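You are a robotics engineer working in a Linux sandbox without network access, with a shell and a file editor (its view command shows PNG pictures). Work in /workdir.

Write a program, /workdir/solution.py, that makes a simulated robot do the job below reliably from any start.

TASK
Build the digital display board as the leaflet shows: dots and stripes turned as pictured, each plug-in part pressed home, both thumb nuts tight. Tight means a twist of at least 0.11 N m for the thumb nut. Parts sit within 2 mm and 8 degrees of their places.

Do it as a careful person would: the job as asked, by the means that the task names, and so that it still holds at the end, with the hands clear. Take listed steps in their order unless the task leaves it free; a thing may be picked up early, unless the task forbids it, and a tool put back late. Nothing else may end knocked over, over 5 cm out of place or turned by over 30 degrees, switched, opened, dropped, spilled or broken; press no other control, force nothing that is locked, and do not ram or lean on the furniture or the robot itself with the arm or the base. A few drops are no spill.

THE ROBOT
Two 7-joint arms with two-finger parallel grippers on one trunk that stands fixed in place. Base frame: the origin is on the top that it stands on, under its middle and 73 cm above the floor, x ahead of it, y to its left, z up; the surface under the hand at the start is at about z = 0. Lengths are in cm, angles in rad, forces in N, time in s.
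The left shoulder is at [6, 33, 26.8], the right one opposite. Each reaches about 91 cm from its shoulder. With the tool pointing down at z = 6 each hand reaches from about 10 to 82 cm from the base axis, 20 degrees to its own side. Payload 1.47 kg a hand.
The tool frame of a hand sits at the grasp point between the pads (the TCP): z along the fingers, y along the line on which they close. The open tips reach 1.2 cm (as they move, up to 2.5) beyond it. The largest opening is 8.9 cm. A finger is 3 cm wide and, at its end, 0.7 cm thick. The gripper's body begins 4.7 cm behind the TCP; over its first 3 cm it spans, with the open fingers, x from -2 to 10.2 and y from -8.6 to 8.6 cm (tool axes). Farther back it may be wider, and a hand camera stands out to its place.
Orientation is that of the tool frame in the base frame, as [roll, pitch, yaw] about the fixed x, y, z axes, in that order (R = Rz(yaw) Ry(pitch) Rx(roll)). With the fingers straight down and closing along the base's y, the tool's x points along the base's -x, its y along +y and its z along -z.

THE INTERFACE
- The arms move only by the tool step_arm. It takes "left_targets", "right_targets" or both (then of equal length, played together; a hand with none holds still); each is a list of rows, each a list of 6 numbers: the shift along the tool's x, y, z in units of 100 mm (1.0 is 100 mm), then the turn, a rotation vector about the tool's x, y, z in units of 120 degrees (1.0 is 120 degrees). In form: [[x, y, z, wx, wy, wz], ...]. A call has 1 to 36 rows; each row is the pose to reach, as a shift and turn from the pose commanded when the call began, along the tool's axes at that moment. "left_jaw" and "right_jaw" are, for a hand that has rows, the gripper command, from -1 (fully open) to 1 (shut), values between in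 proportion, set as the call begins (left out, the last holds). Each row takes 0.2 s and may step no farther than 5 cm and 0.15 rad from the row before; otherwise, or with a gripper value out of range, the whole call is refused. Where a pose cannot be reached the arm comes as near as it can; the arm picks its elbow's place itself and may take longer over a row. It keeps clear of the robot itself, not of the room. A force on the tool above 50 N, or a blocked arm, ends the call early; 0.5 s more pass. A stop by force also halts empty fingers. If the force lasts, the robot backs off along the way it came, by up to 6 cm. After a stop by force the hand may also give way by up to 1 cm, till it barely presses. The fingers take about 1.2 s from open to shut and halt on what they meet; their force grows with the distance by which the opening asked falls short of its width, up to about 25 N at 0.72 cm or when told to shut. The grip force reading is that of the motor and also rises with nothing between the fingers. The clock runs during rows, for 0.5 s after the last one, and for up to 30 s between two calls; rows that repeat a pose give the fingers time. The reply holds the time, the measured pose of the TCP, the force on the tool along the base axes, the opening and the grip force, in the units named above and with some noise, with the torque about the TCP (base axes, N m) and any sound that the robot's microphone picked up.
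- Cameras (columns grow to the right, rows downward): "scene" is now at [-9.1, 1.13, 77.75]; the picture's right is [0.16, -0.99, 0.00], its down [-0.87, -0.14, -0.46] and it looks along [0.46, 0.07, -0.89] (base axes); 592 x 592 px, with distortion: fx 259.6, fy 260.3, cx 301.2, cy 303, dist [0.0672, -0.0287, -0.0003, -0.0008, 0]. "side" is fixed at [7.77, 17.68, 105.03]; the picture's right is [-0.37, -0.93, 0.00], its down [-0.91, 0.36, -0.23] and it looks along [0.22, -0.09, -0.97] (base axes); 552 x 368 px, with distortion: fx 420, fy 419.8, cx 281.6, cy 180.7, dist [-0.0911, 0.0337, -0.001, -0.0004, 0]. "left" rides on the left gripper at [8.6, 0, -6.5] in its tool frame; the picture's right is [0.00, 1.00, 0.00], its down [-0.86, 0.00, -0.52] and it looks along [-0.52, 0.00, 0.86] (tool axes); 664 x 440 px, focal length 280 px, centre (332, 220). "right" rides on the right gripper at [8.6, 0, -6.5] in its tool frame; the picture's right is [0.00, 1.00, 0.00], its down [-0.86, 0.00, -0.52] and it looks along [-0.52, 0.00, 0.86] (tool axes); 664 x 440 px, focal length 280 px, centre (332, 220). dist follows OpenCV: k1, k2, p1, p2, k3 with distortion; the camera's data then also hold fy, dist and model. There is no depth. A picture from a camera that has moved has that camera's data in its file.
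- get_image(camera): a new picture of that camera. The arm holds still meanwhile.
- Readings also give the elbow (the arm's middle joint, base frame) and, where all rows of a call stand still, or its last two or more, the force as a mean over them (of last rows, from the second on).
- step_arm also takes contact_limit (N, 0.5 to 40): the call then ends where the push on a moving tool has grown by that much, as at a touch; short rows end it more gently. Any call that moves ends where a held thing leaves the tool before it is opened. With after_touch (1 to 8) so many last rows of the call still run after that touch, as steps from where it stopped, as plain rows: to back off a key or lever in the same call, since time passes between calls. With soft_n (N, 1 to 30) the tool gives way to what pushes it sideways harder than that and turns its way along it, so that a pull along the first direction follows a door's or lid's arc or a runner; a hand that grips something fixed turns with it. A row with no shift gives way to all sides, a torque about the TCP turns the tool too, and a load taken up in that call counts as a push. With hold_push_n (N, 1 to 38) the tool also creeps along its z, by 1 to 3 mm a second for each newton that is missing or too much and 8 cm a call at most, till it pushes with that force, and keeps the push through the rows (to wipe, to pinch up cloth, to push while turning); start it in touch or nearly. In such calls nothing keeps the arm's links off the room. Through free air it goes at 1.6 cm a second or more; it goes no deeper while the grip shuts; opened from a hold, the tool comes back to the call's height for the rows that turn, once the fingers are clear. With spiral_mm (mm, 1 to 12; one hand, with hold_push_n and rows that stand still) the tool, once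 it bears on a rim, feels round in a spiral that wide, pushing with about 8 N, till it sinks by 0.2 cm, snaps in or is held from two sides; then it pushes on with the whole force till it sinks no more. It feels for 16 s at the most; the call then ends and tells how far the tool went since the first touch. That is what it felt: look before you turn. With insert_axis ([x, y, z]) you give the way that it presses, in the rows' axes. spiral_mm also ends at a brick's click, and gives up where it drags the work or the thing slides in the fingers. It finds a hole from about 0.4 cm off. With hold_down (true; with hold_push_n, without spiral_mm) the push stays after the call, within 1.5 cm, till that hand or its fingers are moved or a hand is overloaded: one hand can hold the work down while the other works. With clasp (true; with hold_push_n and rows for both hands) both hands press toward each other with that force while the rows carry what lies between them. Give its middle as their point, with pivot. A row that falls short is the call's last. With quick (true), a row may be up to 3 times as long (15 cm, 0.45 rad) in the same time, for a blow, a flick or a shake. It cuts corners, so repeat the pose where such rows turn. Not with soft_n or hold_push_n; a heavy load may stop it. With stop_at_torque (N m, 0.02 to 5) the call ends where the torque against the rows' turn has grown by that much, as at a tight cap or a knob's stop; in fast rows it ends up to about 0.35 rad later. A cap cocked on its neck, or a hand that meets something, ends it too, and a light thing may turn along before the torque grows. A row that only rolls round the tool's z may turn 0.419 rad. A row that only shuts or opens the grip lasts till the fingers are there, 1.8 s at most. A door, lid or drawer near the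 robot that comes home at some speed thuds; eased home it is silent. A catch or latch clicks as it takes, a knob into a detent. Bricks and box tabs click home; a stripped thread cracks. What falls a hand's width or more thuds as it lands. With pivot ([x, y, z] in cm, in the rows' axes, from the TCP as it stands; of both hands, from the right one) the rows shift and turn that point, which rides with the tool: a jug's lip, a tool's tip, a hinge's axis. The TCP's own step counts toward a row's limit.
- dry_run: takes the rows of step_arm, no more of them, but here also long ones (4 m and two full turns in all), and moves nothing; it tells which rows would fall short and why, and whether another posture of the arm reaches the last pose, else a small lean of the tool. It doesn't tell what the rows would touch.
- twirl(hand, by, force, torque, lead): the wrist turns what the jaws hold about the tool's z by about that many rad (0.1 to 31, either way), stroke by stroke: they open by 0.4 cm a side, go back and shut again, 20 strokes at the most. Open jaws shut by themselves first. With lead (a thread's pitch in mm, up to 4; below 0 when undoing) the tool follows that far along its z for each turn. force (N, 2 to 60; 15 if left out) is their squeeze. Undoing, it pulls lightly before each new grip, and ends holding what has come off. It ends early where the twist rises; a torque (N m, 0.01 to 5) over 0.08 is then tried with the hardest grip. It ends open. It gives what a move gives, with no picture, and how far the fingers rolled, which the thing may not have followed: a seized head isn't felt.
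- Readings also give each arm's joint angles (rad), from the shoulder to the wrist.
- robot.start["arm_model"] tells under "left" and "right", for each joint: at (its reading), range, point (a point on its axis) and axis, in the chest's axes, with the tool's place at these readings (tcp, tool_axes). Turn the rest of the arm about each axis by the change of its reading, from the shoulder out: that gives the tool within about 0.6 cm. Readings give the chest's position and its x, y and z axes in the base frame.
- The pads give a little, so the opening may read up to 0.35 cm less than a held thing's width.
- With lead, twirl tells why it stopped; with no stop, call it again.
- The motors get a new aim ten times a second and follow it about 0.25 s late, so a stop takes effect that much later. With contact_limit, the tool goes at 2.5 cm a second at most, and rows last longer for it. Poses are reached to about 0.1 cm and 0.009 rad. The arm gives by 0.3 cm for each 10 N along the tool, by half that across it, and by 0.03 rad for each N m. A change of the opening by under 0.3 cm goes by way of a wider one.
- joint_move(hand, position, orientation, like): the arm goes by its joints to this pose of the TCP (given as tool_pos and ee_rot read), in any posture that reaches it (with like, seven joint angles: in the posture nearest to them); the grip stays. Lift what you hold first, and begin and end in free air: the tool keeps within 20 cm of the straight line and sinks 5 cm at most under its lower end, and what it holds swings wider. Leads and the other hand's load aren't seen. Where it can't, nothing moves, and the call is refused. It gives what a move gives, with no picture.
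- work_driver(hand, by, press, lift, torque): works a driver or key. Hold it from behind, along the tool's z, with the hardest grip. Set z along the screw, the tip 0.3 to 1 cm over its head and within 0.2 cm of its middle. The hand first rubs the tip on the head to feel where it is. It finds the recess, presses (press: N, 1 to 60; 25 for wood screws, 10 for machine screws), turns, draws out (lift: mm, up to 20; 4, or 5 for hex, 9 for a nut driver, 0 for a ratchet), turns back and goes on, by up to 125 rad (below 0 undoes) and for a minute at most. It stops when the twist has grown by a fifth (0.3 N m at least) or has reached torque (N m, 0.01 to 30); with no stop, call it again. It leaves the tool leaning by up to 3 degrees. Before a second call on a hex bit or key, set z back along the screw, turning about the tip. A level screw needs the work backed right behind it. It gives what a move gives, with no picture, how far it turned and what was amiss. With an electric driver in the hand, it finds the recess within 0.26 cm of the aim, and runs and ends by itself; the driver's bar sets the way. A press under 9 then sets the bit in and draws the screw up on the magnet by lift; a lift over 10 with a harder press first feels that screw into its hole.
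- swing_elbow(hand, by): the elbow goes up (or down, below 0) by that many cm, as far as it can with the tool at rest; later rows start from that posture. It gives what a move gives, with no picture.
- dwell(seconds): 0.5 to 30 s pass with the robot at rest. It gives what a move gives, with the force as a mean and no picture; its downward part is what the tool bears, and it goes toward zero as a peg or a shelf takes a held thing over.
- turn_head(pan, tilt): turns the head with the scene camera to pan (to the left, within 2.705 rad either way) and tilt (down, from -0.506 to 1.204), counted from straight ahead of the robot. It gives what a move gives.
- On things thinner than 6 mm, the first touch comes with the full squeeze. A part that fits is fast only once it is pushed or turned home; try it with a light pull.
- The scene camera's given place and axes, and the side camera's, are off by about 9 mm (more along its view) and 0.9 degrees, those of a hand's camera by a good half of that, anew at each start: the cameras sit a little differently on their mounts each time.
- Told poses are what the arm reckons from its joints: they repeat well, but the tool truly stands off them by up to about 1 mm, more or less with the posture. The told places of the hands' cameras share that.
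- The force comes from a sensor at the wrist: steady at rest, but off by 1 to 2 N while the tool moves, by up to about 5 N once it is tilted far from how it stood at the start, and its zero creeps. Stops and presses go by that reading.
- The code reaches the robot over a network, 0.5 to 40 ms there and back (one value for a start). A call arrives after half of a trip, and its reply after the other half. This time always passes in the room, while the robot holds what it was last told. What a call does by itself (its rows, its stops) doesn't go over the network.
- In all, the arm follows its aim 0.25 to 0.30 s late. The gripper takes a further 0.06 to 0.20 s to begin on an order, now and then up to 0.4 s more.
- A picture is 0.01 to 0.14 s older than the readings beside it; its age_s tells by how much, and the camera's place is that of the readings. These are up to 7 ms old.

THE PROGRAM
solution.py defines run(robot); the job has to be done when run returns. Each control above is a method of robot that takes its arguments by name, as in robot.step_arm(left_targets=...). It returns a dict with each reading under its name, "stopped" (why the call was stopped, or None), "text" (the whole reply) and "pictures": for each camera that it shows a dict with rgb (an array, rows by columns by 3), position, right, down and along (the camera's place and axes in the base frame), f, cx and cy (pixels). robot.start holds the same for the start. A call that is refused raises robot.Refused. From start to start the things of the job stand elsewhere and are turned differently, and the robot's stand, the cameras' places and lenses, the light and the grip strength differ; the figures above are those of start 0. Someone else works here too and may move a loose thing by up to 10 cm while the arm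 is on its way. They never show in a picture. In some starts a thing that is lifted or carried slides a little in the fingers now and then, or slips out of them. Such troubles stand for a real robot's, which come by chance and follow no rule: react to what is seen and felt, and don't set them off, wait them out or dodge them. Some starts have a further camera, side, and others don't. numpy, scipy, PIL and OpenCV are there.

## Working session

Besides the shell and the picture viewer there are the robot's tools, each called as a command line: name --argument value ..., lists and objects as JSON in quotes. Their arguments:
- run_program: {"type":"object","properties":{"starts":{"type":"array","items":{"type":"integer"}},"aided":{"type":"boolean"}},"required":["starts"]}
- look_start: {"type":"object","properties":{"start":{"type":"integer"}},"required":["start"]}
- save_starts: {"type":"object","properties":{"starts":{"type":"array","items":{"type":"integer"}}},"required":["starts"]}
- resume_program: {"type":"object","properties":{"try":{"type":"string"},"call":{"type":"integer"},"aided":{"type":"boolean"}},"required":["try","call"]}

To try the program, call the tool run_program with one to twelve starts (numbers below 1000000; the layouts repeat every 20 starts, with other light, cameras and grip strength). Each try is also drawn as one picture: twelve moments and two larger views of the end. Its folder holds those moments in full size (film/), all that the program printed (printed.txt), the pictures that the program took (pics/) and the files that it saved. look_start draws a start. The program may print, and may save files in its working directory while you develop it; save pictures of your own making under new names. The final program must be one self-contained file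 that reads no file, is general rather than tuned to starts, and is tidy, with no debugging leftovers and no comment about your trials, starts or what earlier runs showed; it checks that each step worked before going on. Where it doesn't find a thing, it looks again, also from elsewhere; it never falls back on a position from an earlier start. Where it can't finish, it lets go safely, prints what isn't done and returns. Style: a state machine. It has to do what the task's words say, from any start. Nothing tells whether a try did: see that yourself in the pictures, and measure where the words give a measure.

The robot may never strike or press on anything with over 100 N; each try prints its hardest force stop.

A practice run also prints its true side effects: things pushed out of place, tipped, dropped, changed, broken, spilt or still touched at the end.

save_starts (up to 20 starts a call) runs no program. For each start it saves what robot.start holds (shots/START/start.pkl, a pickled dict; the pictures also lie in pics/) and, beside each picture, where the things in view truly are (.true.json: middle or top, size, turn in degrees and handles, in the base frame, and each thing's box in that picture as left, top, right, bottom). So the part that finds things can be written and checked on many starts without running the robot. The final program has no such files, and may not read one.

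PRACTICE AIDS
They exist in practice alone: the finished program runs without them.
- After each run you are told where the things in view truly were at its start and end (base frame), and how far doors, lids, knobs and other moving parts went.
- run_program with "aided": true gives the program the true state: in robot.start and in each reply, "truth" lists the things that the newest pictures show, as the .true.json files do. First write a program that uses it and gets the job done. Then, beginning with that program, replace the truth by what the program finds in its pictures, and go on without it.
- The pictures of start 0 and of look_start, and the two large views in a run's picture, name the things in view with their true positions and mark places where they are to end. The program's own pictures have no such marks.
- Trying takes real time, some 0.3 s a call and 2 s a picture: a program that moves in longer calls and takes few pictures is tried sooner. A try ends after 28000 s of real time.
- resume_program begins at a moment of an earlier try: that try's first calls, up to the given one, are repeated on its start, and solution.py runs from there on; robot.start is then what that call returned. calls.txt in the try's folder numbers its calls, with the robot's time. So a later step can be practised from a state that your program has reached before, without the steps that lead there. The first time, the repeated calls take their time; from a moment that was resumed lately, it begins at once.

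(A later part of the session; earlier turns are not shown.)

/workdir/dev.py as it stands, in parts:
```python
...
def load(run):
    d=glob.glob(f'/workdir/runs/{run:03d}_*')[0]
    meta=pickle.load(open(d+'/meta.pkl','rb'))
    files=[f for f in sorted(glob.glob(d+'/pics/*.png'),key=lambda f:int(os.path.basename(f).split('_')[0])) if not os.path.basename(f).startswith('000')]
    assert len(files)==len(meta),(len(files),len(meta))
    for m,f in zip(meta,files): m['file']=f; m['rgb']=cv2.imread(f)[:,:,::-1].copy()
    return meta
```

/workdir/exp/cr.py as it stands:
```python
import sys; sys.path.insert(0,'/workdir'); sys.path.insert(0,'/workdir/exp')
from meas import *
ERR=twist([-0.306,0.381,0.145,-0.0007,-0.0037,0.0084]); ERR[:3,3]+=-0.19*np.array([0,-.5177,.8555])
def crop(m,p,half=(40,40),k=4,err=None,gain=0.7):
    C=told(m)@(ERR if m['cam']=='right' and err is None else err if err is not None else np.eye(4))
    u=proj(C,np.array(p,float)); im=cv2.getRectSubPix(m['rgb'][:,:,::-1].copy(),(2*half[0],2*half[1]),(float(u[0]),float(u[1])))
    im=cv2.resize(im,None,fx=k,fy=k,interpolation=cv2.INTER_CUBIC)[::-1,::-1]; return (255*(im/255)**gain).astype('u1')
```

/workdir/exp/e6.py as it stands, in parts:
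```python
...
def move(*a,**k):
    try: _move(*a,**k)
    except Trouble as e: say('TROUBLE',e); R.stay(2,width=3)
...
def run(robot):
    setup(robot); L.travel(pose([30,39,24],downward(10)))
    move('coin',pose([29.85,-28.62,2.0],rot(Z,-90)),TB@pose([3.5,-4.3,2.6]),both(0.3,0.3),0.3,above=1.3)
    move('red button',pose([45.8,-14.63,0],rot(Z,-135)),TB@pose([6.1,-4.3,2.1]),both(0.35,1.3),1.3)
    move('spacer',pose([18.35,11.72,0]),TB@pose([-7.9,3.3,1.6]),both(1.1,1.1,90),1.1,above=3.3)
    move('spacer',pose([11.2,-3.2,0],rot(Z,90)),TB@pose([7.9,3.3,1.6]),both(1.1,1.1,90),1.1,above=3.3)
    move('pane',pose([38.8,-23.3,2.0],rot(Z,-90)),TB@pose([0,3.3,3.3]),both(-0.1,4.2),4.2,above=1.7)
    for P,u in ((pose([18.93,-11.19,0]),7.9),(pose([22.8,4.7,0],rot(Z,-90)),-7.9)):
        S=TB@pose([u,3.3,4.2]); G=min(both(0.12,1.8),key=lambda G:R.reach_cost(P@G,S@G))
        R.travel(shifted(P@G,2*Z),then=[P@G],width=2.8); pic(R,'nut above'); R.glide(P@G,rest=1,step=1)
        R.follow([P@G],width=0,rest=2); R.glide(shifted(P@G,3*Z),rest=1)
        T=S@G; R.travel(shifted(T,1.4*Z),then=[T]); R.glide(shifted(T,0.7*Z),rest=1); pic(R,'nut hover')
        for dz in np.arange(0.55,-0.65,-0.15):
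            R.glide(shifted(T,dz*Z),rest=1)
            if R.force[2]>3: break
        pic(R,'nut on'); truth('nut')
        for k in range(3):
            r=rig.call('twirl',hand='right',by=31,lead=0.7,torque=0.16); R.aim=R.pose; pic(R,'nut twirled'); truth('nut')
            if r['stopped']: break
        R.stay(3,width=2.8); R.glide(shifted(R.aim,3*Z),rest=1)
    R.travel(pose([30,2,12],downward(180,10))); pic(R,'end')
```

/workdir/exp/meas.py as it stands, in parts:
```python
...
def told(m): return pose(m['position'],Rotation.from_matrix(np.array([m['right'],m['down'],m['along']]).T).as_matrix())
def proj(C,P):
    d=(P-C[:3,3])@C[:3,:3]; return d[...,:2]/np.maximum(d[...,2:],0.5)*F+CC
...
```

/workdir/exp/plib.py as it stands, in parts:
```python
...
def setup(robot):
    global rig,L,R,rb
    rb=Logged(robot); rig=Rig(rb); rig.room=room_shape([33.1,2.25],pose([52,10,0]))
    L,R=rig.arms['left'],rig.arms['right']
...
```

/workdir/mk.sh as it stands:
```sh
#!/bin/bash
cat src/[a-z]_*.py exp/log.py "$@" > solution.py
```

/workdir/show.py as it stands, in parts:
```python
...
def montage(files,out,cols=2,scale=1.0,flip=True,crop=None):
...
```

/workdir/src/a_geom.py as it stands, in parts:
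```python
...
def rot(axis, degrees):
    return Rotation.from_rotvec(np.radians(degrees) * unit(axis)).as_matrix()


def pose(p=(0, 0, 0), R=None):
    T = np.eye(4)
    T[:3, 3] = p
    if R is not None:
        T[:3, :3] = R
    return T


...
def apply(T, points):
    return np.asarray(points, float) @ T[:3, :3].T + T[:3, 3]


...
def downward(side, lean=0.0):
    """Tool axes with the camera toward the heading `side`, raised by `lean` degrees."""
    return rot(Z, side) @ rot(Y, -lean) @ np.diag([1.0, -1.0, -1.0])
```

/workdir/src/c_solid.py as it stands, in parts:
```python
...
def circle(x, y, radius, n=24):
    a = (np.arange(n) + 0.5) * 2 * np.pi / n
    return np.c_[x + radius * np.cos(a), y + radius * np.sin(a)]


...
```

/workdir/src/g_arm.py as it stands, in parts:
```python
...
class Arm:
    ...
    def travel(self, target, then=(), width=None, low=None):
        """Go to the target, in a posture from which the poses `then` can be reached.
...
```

```bash
cd /workdir && cut -c1-120 runs/012_start0/printed.txt | sed 's/step_ r//; s/  */ /g' | sed -n '/#96 /,/#107 /p' | cut -c1-70; python3 - <<'E'
import sys; sys.path.insert(0,'/workdir/exp')
from cr import *
m=load(12)
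print([(i,x['tag']) for i,x in enumerate(m)])
I=[2,6,10,15,16,21,22,24]
montage([m[i]['file'] for i in I],'v/m.png',4,1.5,crop=(200,60,464,260))
E
```

```text
 #96 126.5 16 p=[36.36, -5.59, 8.21] F=[-0.8, 0.2, -0.5] w=1.76 g=25.1
 #97 127.5 2 p=[36.31, -5.61, 7.49] F=[-0.5, 0.5, -0.4] w=1.76 g=25.0 
 #98 pic 14 right nut hover
 #99 128.6 2 p=[36.34, -5.61, 7.37] F=[0.0, 0.2, -0.3] w=1.76 g=24.9 
 #100 129.6 2 p=[36.37, -5.59, 7.16] F=[-0.4, 0.5, -0.4] w=1.76 g=24.8
 #101 130.6 2 p=[36.35, -5.6, 7.04] F=[0.1, 0.6, -0.6] w=1.76 g=24.6 
 #102 131.6 2 p=[36.35, -5.61, 6.93] F=[-0.4, 0.7, -0.5] w=1.76 g=24.8
 #103 132.6 2 p=[36.36, -5.6, 6.7] F=[-0.5, 0.4, -0.6] w=1.76 g=24.8 
 #104 133.5 2 p=[36.36, -5.6, 6.59] F=[0.3, 0.2, -0.4] w=1.76 g=24.8 
 #105 134.5 2 p=[36.36, -5.62, 6.49] F=[-0.2, 0.0, 0.0] w=1.76 g=25.1 
 #106 135.5 2 p=[36.36, -5.62, 6.49] F=[-1.9, -1.3, 4.9] w=1.76 g=24.5
 #107 pic 15 right nut on
[(0, 'coin above'), (1, 'red button above'), (2, 'red button hover'), (3, 'red button in'), (4, 'red button left'), (5, 'spacer above'), (6, 'spacer hover'), (7, 'spacer in'), (8, 'spacer left'), (9, 'pane above'), (10, 'pane hover'), (11, 'pane in'), (12, 'pane left'), (13, 'nut above'), (14, 'nut hover'), (15, 'nut on'), (16, 'nut twirled'), (17, 'nut twirled'), (18, 'nut twirled'), (19, 'nut above'), (20, 'nut hover'), (21, 'nut on'), (22, 'nut twirled'), (23, 'nut twirled'), (24, 'nut twirled'), (25, 'end')]
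```

View /workdir/v/m.png

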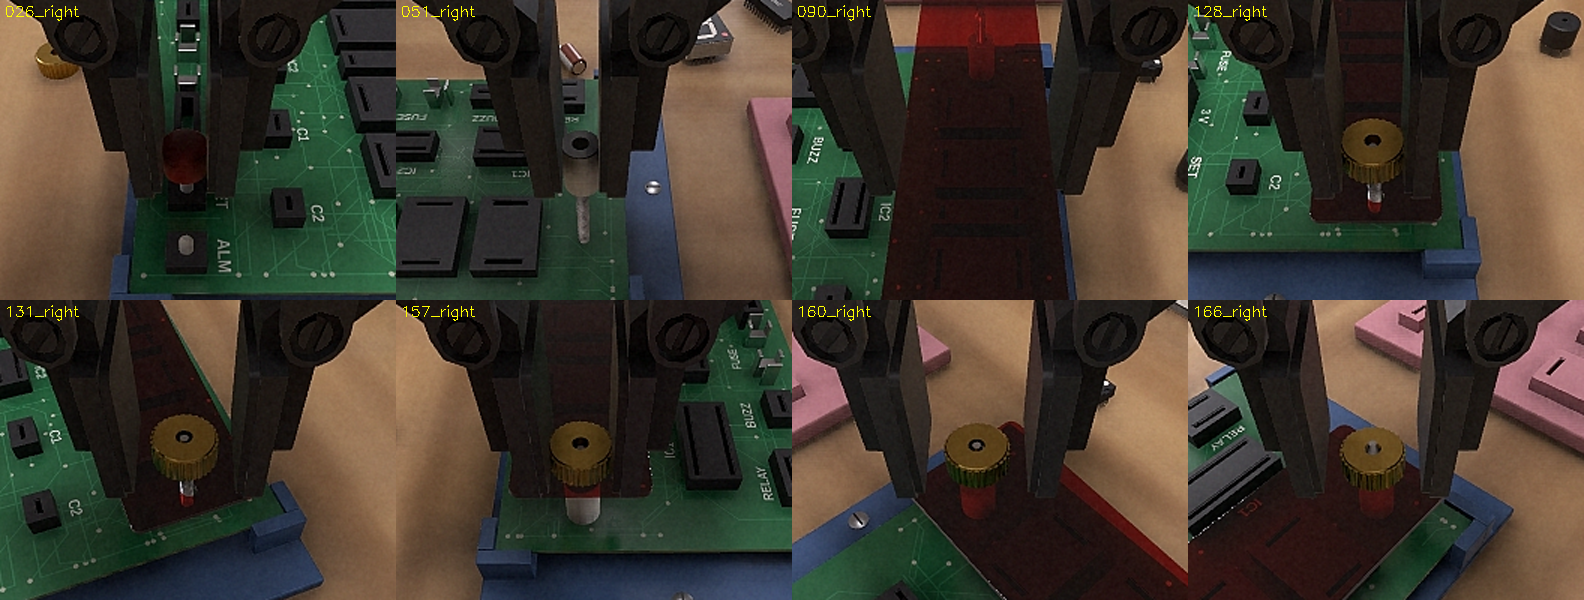

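```bash
cd /workdir
python3 - <<'E'
s=open('exp/e6.py').read()
s=s[:s.index("    move('red button'")]
s=s.replace("setup(robot); L.travel(pose([30,39,24],downward(10)))","setup(robot); print([(t['name'],t['centre']) for t in robot.start['truth']])")
open('exp/e6.py','w').write(s)
E
./mk.sh exp/plib.py exp/e6.py
```

```text
(no output)
```

run_program --starts '[20,40,60]' --aided true

```text
start 20: the program ran to its end; ended at 25 s after 22 calls; force stops 0; side effects: none; picture: runs/013_start20/film.png
truly, at the start (base frame, cm): coin cell middle [29.8, -28.6, 2.0], turned -90.0 degrees; white spacer middle [18.3, 11.7, 0.9], turned -7.0 degrees; white spacer middle [11.2, -3.2, 0.9], turned -91.0 degrees; red window pane middle [38.8, -23.3, 2.1], turned -90.0 degrees; digit module middle [40.1, 38.7, 0.7], turned 132.0 degrees; digit module middle [30.6, 32.3, 1.8], turned 131.0 degrees; digit module middle [31.3, 44.1, 0.7], turned 129.0 degrees; digit module middle [22.3, 16.5, 0.7], turned 103.0 degrees; colon module middle [46.2, 40.4, 0.7], turned 153.0 degrees; long chip middle [19.3, 21.4, 0.5], turned -153.0 degrees; short chip middle [44.6, 12.4, 0.5], turned 86.0 degrees; blue capacitor middle [25.1, 36.6, 0.7], turned -178.0 degrees; brown capacitor middle [23.9, 9.3, 0.5], turned 118.0 degrees; orange relay middle [31.7, 37.8, 1.0], turned 57.0 degrees; buzzer module middle [45.2, 5.3, 0.8], turned -37.0 degrees; white fuse middle [29.7, -23.7, 2.0], turned -90.0 degrees
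truly, at the end (base frame, cm): coin cell middle [28.7, -1.2, 2.6], turned -90.0 degrees; white spacer middle [18.3, 11.7, 0.9], turned -7.0 degrees; white spacer middle [11.2, -3.2, 0.9], turned -91.0 degrees; red window pane middle [38.8, -23.3, 2.1], turned -90.0 degrees; digit module middle [40.1, 38.7, 0.7], turned 132.0 degrees; digit module middle [30.6, 32.3, 1.8], turned 131.0 degrees; digit module middle [31.3, 44.1, 0.7], turned 129.0 degrees; digit module middle [22.3, 16.5, 0.7], turned 103.0 degrees; colon module middle [46.2, 40.4, 0.7], turned 153.0 degrees; long chip middle [19.3, 21.4, 0.5], turned -153.0 degrees; short chip middle [44.6, 12.4, 0.5], turned 86.0 degrees; blue capacitor middle [25.1, 36.6, 0.7], turned -178.0 degrees; brown capacitor middle [23.9, 9.3, 0.5], turned 118.0 degrees; orange relay middle [31.7, 37.8, 1.0], turned 57.0 degrees; buzzer module middle [45.2, 5.3, 0.8], turned -37.0 degrees; white fuse middle [29.7, -23.7, 2.0], turned -90.0 degrees
[('coin cell', [29.8, -28.6, 2.0]), ('white spacer', [18.3, 11.7, 0.9]), ('white spacer', [11.2, -3.2, 0.9]), ('red window pane', [38.8, -23.3, 2.1]), ('digit module', [40.1, 38.7, 0.7]), ('digit module', [30.6, 32.3, 1.8]), ('digit module', [31.3, 44.1, 0.7]), ('digit module', [22.3, 16.5, 0.7]), ('colon module', [46.2, 40.4, 0.7]), ('long chip', [19.3, 21.4, 0.5]), ('short chip', [44.6, 12.4, 0.5]), ('blue capacitor', [25.1, 36.6, 0.7]), ('brown capacitor', [23.9, 9.3, 0.5]), ('orange relay', [31.7, 37.8, 1.0]), ('buzzer module', [45.2, 5.3, 0.8]), ('white fuse', [29.7, -23.7, 2.0])]
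>> coin cost 0.7214240008091907
   #1 5.0 step_ r 16 {'right_jaw': 0.71} p=[29.81, -28.63, 6.76] F=[-0.5, -0.2, 0.4] w=1.28 g=0.1  
   #2 pic 0 right coin above
   #3 6.4 step_ r 4  p=[29.85, -28.63, 4.76] F=[0.0, -0.1, 0.0] w=1.28 g=0.1  
   #4 7.9 step_ r 3 {'right_jaw': 1.0} p=[29.84, -28.64, 4.76] F=[-0.1, -0.2, 0.0] w=0.32 g=25.7  
   #5 8.9 step_ r 2  p=[29.8, -28.64, 7.76] F=[-0.4, 0.1, 0.3] w=0.32 g=24.7  
   #6 12.1 step_ r 13  p=[28.73, -1.2, 7.32] F=[-0.3, 0.0, 0.3] w=0.32 g=25.1  
   #7 13.0 step_ r 2  p=[28.78, -1.18, 6.63] F=[-0.2, -0.2, 0.0] w=0.32 g=25.2  
   #8 pic 1 right coin hover
      truth coin cell [28.7, -1.2, 3.9] -90.0 6 [2.7, 5.0]
>> target [28.77 -1.22  5.32]
   #9 13.9 step_ r 2  p=[28.75, -1.19, 6.42] F=[-0.2, -0.2, 0.1] w=0.32 g=25.3  
   #10 14.9 step_ r 2  p=[28.75, -1.16, 6.19] F=[0.1, 0.3, 0.2] w=0.32 g=25.2  
   #11 15.8 step_ r 2  p=[28.78, -1.27, 5.98] F=[-0.2, 0.0, -0.2] w=0.32 g=24.6  
   #12 16.8 step_ r 2  p=[28.76, -1.22, 5.86] F=[-0.2, 0.1, -0.1] w=0.32 g=24.8  
   #13 17.7 step_ r 2  p=[28.8, -1.24, 5.65] F=[-0.1, -0.3, 0.0] w=0.32 g=25.2  
   #14 18.6 step_ r 2  p=[28.77, -1.21, 5.42] F=[-0.2, -0.6, 0.1] w=0.32 g=25.5  
   #15 19.6 step_ r 2  p=[28.81, -1.2, 5.32] F=[-0.7, -1.1, 2.8] w=0.32 g=25.1  
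   #16 20.6 step_ r 2  p=[28.84, -1.17, 5.31] F=[-1.9, -2.5, 7.6] w=0.32 g=25.0  
   #17 21.5 step_ r 2  p=[28.84, -1.16, 5.3] F=[-2.0, -4.7, 12.5] w=0.32 g=24.8  
   #18 pic 2 right coin in
      truth coin cell [28.8, -1.1, 2.5] -90.0 6 [1.4, 3.6]
   #19 22.4 step_ r 2  p=[28.83, -1.17, 5.32] F=[0.1, -0.6, 4.5] w=0.32 g=25.5  
   #20 24.0 step_ r 3 {'right_jaw': 0.78} p=[28.82, -1.19, 5.32] F=[-0.3, -0.2, 0.1] w=0.99 g=0.0  
   #21 25.0 step_ r 2  p=[28.77, -1.21, 7.66] F=[-0.1, 0.3, -0.1] w=0.99 g=0.0  
   #22 pic 3 right coin left
      truth coin cell [28.7, -1.2, 2.6] -90.0 8 [1.4, 3.7]

start 40: the program ran to its end; ended at 27 s after 23 calls; force stops 0; side effects: none; picture: runs/013_start40/film.png
truly, at the start (base frame, cm): coin cell middle [29.8, -28.6, 2.0], turned -90.0 degrees; white spacer middle [18.3, 11.7, 0.9], turned -7.0 degrees; white spacer middle [11.2, -3.2, 0.9], turned -91.0 degrees; red window pane middle [38.8, -23.2, 2.1], turned -90.0 degrees; digit module middle [40.1, 38.7, 0.7], turned 132.0 degrees; digit module middle [30.6, 32.3, 1.8], turned 131.0 degrees; digit module middle [31.3, 44.1, 0.7], turned 129.0 degrees; digit module middle [22.3, 16.5, 0.7], turned 103.0 degrees; colon module middle [46.2, 40.4, 0.7], turned 153.0 degrees; long chip middle [19.3, 21.4, 0.5], turned -153.0 degrees; short chip middle [44.6, 12.5, 0.5], turned 86.0 degrees; blue capacitor middle [25.1, 36.6, 0.7], turned -178.0 degrees; brown capacitor middle [23.9, 9.3, 0.5], turned 118.0 degrees; orange relay middle [31.7, 37.8, 1.0], turned 57.0 degrees; buzzer module middle [45.2, 5.3, 0.8], turned -37.0 degrees; white fuse middle [29.7, -23.7, 2.0], turned -90.0 degrees
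truly, at the end (base frame, cm): coin cell middle [28.7, -1.1, 2.6], turned -90.0 degrees; white spacer middle [18.3, 11.7, 0.9], turned -7.0 degrees; white spacer middle [11.2, -3.2, 0.9], turned -91.0 degrees; red window pane middle [38.7, -23.3, 2.1], turned -90.0 degrees; digit module middle [40.1, 38.7, 0.7], turned 132.0 degrees; digit module middle [30.6, 32.3, 1.8], turned 131.0 degrees; digit module middle [31.3, 44.1, 0.7], turned 129.0 degrees; digit module middle [22.3, 16.5, 0.7], turned 103.0 degrees; colon module middle [46.2, 40.4, 0.7], turned 153.0 degrees; long chip middle [19.3, 21.4, 0.5], turned -153.0 degrees; short chip middle [44.6, 12.5, 0.5], turned 86.0 degrees; blue capacitor middle [25.1, 36.6, 0.7], turned -178.0 degrees; brown capacitor middle [23.9, 9.3, 0.5], turned 118.0 degrees; orange relay middle [31.7, 37.8, 1.0], turned 57.0 degrees; buzzer module middle [45.2, 5.3, 0.8], turned -37.0 degrees; white fuse middle [29.7, -23.7, 2.0], turned -90.0 degrees
pacer', [18.3, 11.7, 0.9]), ('white spacer', [11.2, -3.2, 0.9]), ('red window pane', [38.8, -23.2, 2.1]), ('digit module', [40.1, 38.7, 0.7]), ('digit module', [30.6, 32.3, 1.8]), ('digit module', [31.3, 44.1, 0.7]), ('digit module', [22.3, 16.5, 0.7]), ('colon module', [46.2, 40.4, 0.7]), ('long chip', [19.3, 21.4, 0.5]), ('short chip', [44.6, 12.5, 0.5]), ('blue capacitor', [25.1, 36.6, 0.7]), ('brown capacitor', [23.9, 9.3, 0.5]), ('orange relay', [31.7, 37.8, 1.0]), ('buzzer module', [45.2, 5.3, 0.8]), ('white fuse', [29.7, -23.7, 2.0])]
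>> coin cost 0.7203688596437439
   #1 5.8 joint r 0  p=[29.82, -28.67, 11.49] F=[-0.7, -0.2, -0.2] w=8.89 g=0.0  
   #2 6.9 step_ r 3 {'right_jaw': 0.71} p=[29.84, -28.66, 6.7] F=[-0.1, 0.1, -0.3] w=2.39 g=1.7  
   #3 pic 0 right coin above
   #4 8.3 step_ r 4  p=[29.82, -28.63, 4.76] F=[-0.4, 0.3, -0.3] w=1.25 g=0.0  
   #5 10.0 step_ r 3 {'right_jaw': 1.0} p=[29.83, -28.63, 4.76] F=[-0.5, 0.3, -0.6] w=0.31 g=26.0  
   #6 11.0 step_ r 2  p=[29.8, -28.63, 7.71] F=[-0.4, 0.1, -0.8] w=0.31 g=25.6  
   #7 14.2 step_ r 13  p=[28.72, -1.22, 7.31] F=[-0.7, 0.0, -0.5] w=0.31 g=25.4  
   #8 15.1 step_ r 2  p=[28.75, -1.19, 6.62] F=[-0.7, 0.1, -0.1] w=0.31 g=25.1  
   #9 pic 1 right coin hover
      truth coin cell [28.7, -1.2, 3.9] -90.0 6 [2.8, 5.0]
>> target [28.77 -1.22  5.32]
   #10 16.1 step_ r 2  p=[28.75, -1.17, 6.39] F=[-0.4, 0.2, -0.3] w=0.31 g=24.6  
   #11 17.1 step_ r 2  p=[28.75, -1.18, 6.27] F=[-0.5, 0.3, -0.2] w=0.31 g=24.9  
   #12 18.0 step_ r 2  p=[28.8, -1.23, 6.0] F=[-0.5, -0.1, -0.4] w=0.31 g=25.2  
   #13 18.9 step_ r 2  p=[28.78, -1.18, 5.82] F=[-0.3, 0.3, -0.1] w=0.31 g=25.0  
   #14 19.9 step_ r 2  p=[28.76, -1.2, 5.59] F=[-0.2, 0.1, -0.2] w=0.31 g=25.3  
   #15 20.8 step_ r 2  p=[28.75, -1.18, 5.37] F=[-0.4, 0.0, -0.2] w=0.31 g=25.5  
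   #16 21.8 step_ r 2  p=[28.77, -1.18, 5.31] F=[-0.6, -0.6, 2.5] w=0.31 g=25.4  
   #17 22.7 step_ r 2  p=[28.79, -1.16, 5.3] F=[-2.1, -2.7, 7.8] w=0.31 g=24.7  
   #18 23.6 step_ r 2  p=[28.82, -1.13, 5.3] F=[-2.6, -2.2, 11.5] w=0.31 g=25.3  
   #19 pic 2 right coin in
      truth coin cell [28.8, -1.1, 2.5] -90.0 6 [1.4, 3.6]
   #20 24.6 step_ r 2  p=[28.81, -1.14, 5.31] F=[-0.2, 0.6, 4.1] w=0.31 g=24.8  
   #21 26.2 step_ r 3 {'right_jaw': 0.78} p=[28.8, -1.16, 5.31] F=[-0.4, 0.2, -0.6] w=0.99 g=0.2  
   #22 27.1 step_ r 2  p=[28.78, -1.2, 7.62] F=[-0.7, 0.1, -0.5] w=0.99 g=0.0  
   #23 pic 3 right coin left
      truth coin cell [28.7, -1.1, 2.6] -90.0 8 [1.4, 3.7]

start 60: the program ran to its end; ended at 23 s after 19 calls; force stops 0; side effects: none; picture: runs/013_start60/film.png
truly, at the start (base frame, cm): coin cell middle [29.8, -28.6, 2.0], turned -90.0 degrees; red window pane middle [38.8, -23.3, 2.1], turned -90.0 degrees; digit module middle [40.1, 38.7, 0.7], turned 132.0 degrees; digit module middle [30.6, 32.3, 1.8], turned 131.0 degrees; digit module middle [31.3, 44.1, 0.7], turned 129.0 degrees; digit module middle [22.3, 16.5, 0.7], turned 103.0 degrees; colon module middle [46.2, 40.4, 0.7], turned 153.0 degrees; long chip middle [19.3, 21.4, 0.5], turned -153.0 degrees; short chip middle [44.6, 12.4, 0.5], turned 86.0 degrees; blue capacitor middle [25.1, 36.6, 0.7], turned -178.0 degrees; brown capacitor middle [23.9, 9.3, 0.5], turned 118.0 degrees; orange relay middle [31.7, 37.8, 1.0], turned 57.0 degrees; buzzer module middle [45.2, 5.3, 0.8], turned -37.0 degrees; white fuse middle [29.7, -23.7, 2.0], turned -90.0 degrees; red button cap middle [45.7, -14.6, 0.5], turned 132.0 degrees; yellow button cap middle [58.3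, -21.4, 0.5], turned 74.0 degrees
truly, at the end (base frame, cm): coin cell middle [24.2, -1.0, 0.2], turned -79.0 degrees; white spacer middle [11.2, -3.2, 0.9], turned -91.0 degrees; red window pane middle [38.8, -23.2, 2.1], turned -90.0 degrees; digit module middle [40.1, 38.7, 0.7], turned 132.0 degrees; digit module middle [30.6, 32.3, 1.8], turned 131.0 degrees; digit module middle [31.3, 44.1, 0.7], turned 129.0 degrees; digit module middle [22.3, 16.5, 0.7], turned 103.0 degrees; colon module middle [46.2, 40.4, 0.7], turned 153.0 degrees; long chip middle [19.3, 21.4, 0.5], turned -153.0 degrees; short chip middle [44.6, 12.4, 0.5], turned 86.0 degrees; blue capacitor middle [25.1, 36.6, 0.7], turned -178.0 degrees; brown capacitor middle [23.9, 9.3, 0.5], turned 118.0 degrees; orange relay middle [31.7, 37.8, 1.0], turned 57.0 degrees; buzzer module middle [45.2, 5.3, 0.8], turned -37.0 degrees; white fuse middle [29.7, -23.8, 2.0], turned -90.0 degrees; red button cap middle [45.7, -14.6, 0.5], turned 132.0 degrees
[('coin cell', [29.8, -28.6, 2.0]), ('red window pane', [38.8, -23.3, 2.1]), ('digit module', [40.1, 38.7, 0.7]), ('digit module', [30.6, 32.3, 1.8]), ('digit module', [31.3, 44.1, 0.7]), ('digit module', [22.3, 16.5, 0.7]), ('colon module', [46.2, 40.4, 0.7]), ('long chip', [19.3, 21.4, 0.5]), ('short chip', [44.6, 12.4, 0.5]), ('blue capacitor', [25.1, 36.6, 0.7]), ('brown capacitor', [23.9, 9.3, 0.5]), ('orange relay', [31.7, 37.8, 1.0]), ('buzzer module', [45.2, 5.3, 0.8]), ('white fuse', [29.7, -23.7, 2.0]), ('red button cap', [45.7, -14.6, 0.5]), ('yellow button cap', [58.3, -21.4, 0.5])]
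>> coin cost 0.7200586879650742
   #1 5.0 step_ r 16 {'right_jaw': 0.71} p=[29.89, -28.65, 6.74] F=[-0.2, 0.1, 0.3] w=1.33 g=0.1  
   #2 pic 0 right coin above
   #3 6.4 step_ r 4  p=[29.88, -28.63, 4.7] F=[-0.3, -0.1, 0.1] w=1.33 g=0.1  
   #4 8.2 step_ r 3 {'right_jaw': 1.0} p=[29.86, -28.63, 4.68] F=[-0.9, -0.1, 0.4] w=0.32 g=25.3  
   #5 9.2 step_ r 2  p=[29.86, -28.64, 7.68] F=[-0.1, 0.1, 0.1] w=0.32 g=25.2  
   #6 12.4 step_ r 13  p=[28.78, -1.25, 7.29] F=[-0.2, 0.1, 0.0] w=0.32 g=25.2  
   #7 13.3 step_ r 2  p=[28.82, -1.23, 6.64] F=[-0.4, 0.2, 0.1] w=0.32 g=24.9  
   #8 pic 1 right coin hover
      truth coin cell [28.9, -1.2, 3.9] -90.0 6 [2.8, 5.0]
>> target [28.77 -1.22  5.32]
   #9 14.3 step_ r 2  p=[28.81, -1.24, 6.44] F=[-0.4, 0.0, 0.3] w=0.32 g=25.3  
   #10 15.3 step_ r 2  p=[28.81, -1.23, 6.23] F=[-0.3, 0.1, 0.0] w=0.32 g=25.0  
   #11 16.3 step_ r 2  p=[28.82, -1.22, 6.16] F=[-1.2, -1.1, 4.0] w=0.32 g=24.4  
   #12 17.2 step_ r 2  p=[28.86, -1.19, 6.15] F=[-1.7, -2.2, 7.3] w=0.32 g=25.7  
   #13 18.2 step_ r 2  p=[28.87, -1.15, 6.14] F=[-1.5, -4.0, 11.9] w=0.32 g=24.8  
   #14 19.1 step_ r 2  p=[28.94, -1.09, 6.12] F=[-1.9, -3.3, 14.9] w=0.32 g=25.6  
   #15 pic 2 right coin in
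      truth coin cell [29.0, -1.1, 3.4] -90.0 7 [2.3, 4.6]
   #16 20.1 step_ r 2  p=[28.91, -1.07, 6.13] F=[-0.1, -0.9, 8.3] w=0.32 g=24.6  
   #17 21.7 step_ r 3 {'right_jaw': 0.78} p=[28.89, -1.1, 6.13] F=[0.1, 0.3, 0.1] w=0.99 g=0.0  
   #18 22.7 step_ r 2  p=[28.73, -1.17, 8.23] F=[0.1, -0.1, -0.3] w=0.99 g=0.0  
   #19 pic 3 right coin left
      truth coin cell [24.2, -1.0, 0.2] -79.0 90 [0.0, 0.3]
```

```bash
cd /workdir; ls -la --time-style=full-iso runs | tail -4
```

```text
drwxr-xr-x  4 agent agent 4096 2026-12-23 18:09:47.131281093 +0000 012_start0
drwxr-xr-x  4 agent agent 4096 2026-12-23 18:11:09.911284585 +0000 013_start20
drwxr-xr-x  4 agent agent 4096 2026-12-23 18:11:08.891284542 +0000 013_start40
drwxr-xr-x  4 agent agent 4096 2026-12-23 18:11:08.067284507 +0000 013_start60
```

```bash
cd /workdir
env | grep -i thread; cat > exp/or3.py <<'E'
import sys; sys.path.insert(0,'/workdir/exp')
from cr import *
def rect(m,T,ext,k,err=ERR,grid=0.5,gain=.7):
    """picture on the plane z=0 of T; x right, y up"""
    x0,x1,y0,y1=ext; xs=np.arange(x0,x1,1/k); ys=np.arange(y1,y0,-1/k)
    P=np.stack([*np.meshgrid(xs,ys),np.zeros((len(ys),len(xs)))],-1); uv=proj(told(m)@err,apply(T,P)).astype('f4')
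    im=cv2.remap(m['rgb'][:,:,::-1].copy(),uv[...,0],uv[...,1],cv2.INTER_CUBIC); im=(255*(im/255)**gain).astype('u1')
    for x in np.arange(np.ceil(x0/grid),x1/grid)*grid:
        for y in np.arange(np.ceil(y0/grid),y1/grid)*grid: cv2.circle(im,(round((x-x0)*k),round((y1-y)*k)),3 if x==0 and y==0 else 1,(255,255,0),-1)
    return im
if __name__=='__main__':
    m3=load(3)
    L=[rect(m3[42],pose([22.368,16.465,1.486],rot(Z,102.44)),(-1.5,1.5,-1.9,1.9),100),
       rect(m3[42],pose([19.439,21.253,1.13],rot(Z,-153.47)),(-2,2,-1,1),100),
       rect(m3[36],pose([44.675,12.442,.977],rot(Z,85.5)),(-1.5,1.5,-1,1),100),rect(m3[34],pose([44.675,12.442,.977],rot(Z,85.5)),(-1.5,1.5,-1,1),100)]
    montage(L,'v/m.png',4,1,flip=False)
    T=pose([34.3,-23.3,1.0],rot(Z,-90))
    montage([rect(m3[i],T@pose([0,0,z]),(-11,11,-9,10),32,grid=1) for i,z in ((25,0),(26,1.0))],'v/m2.png',2,1,flip=False)
E
python3 exp/or3.py
```

```text
(no output)
```

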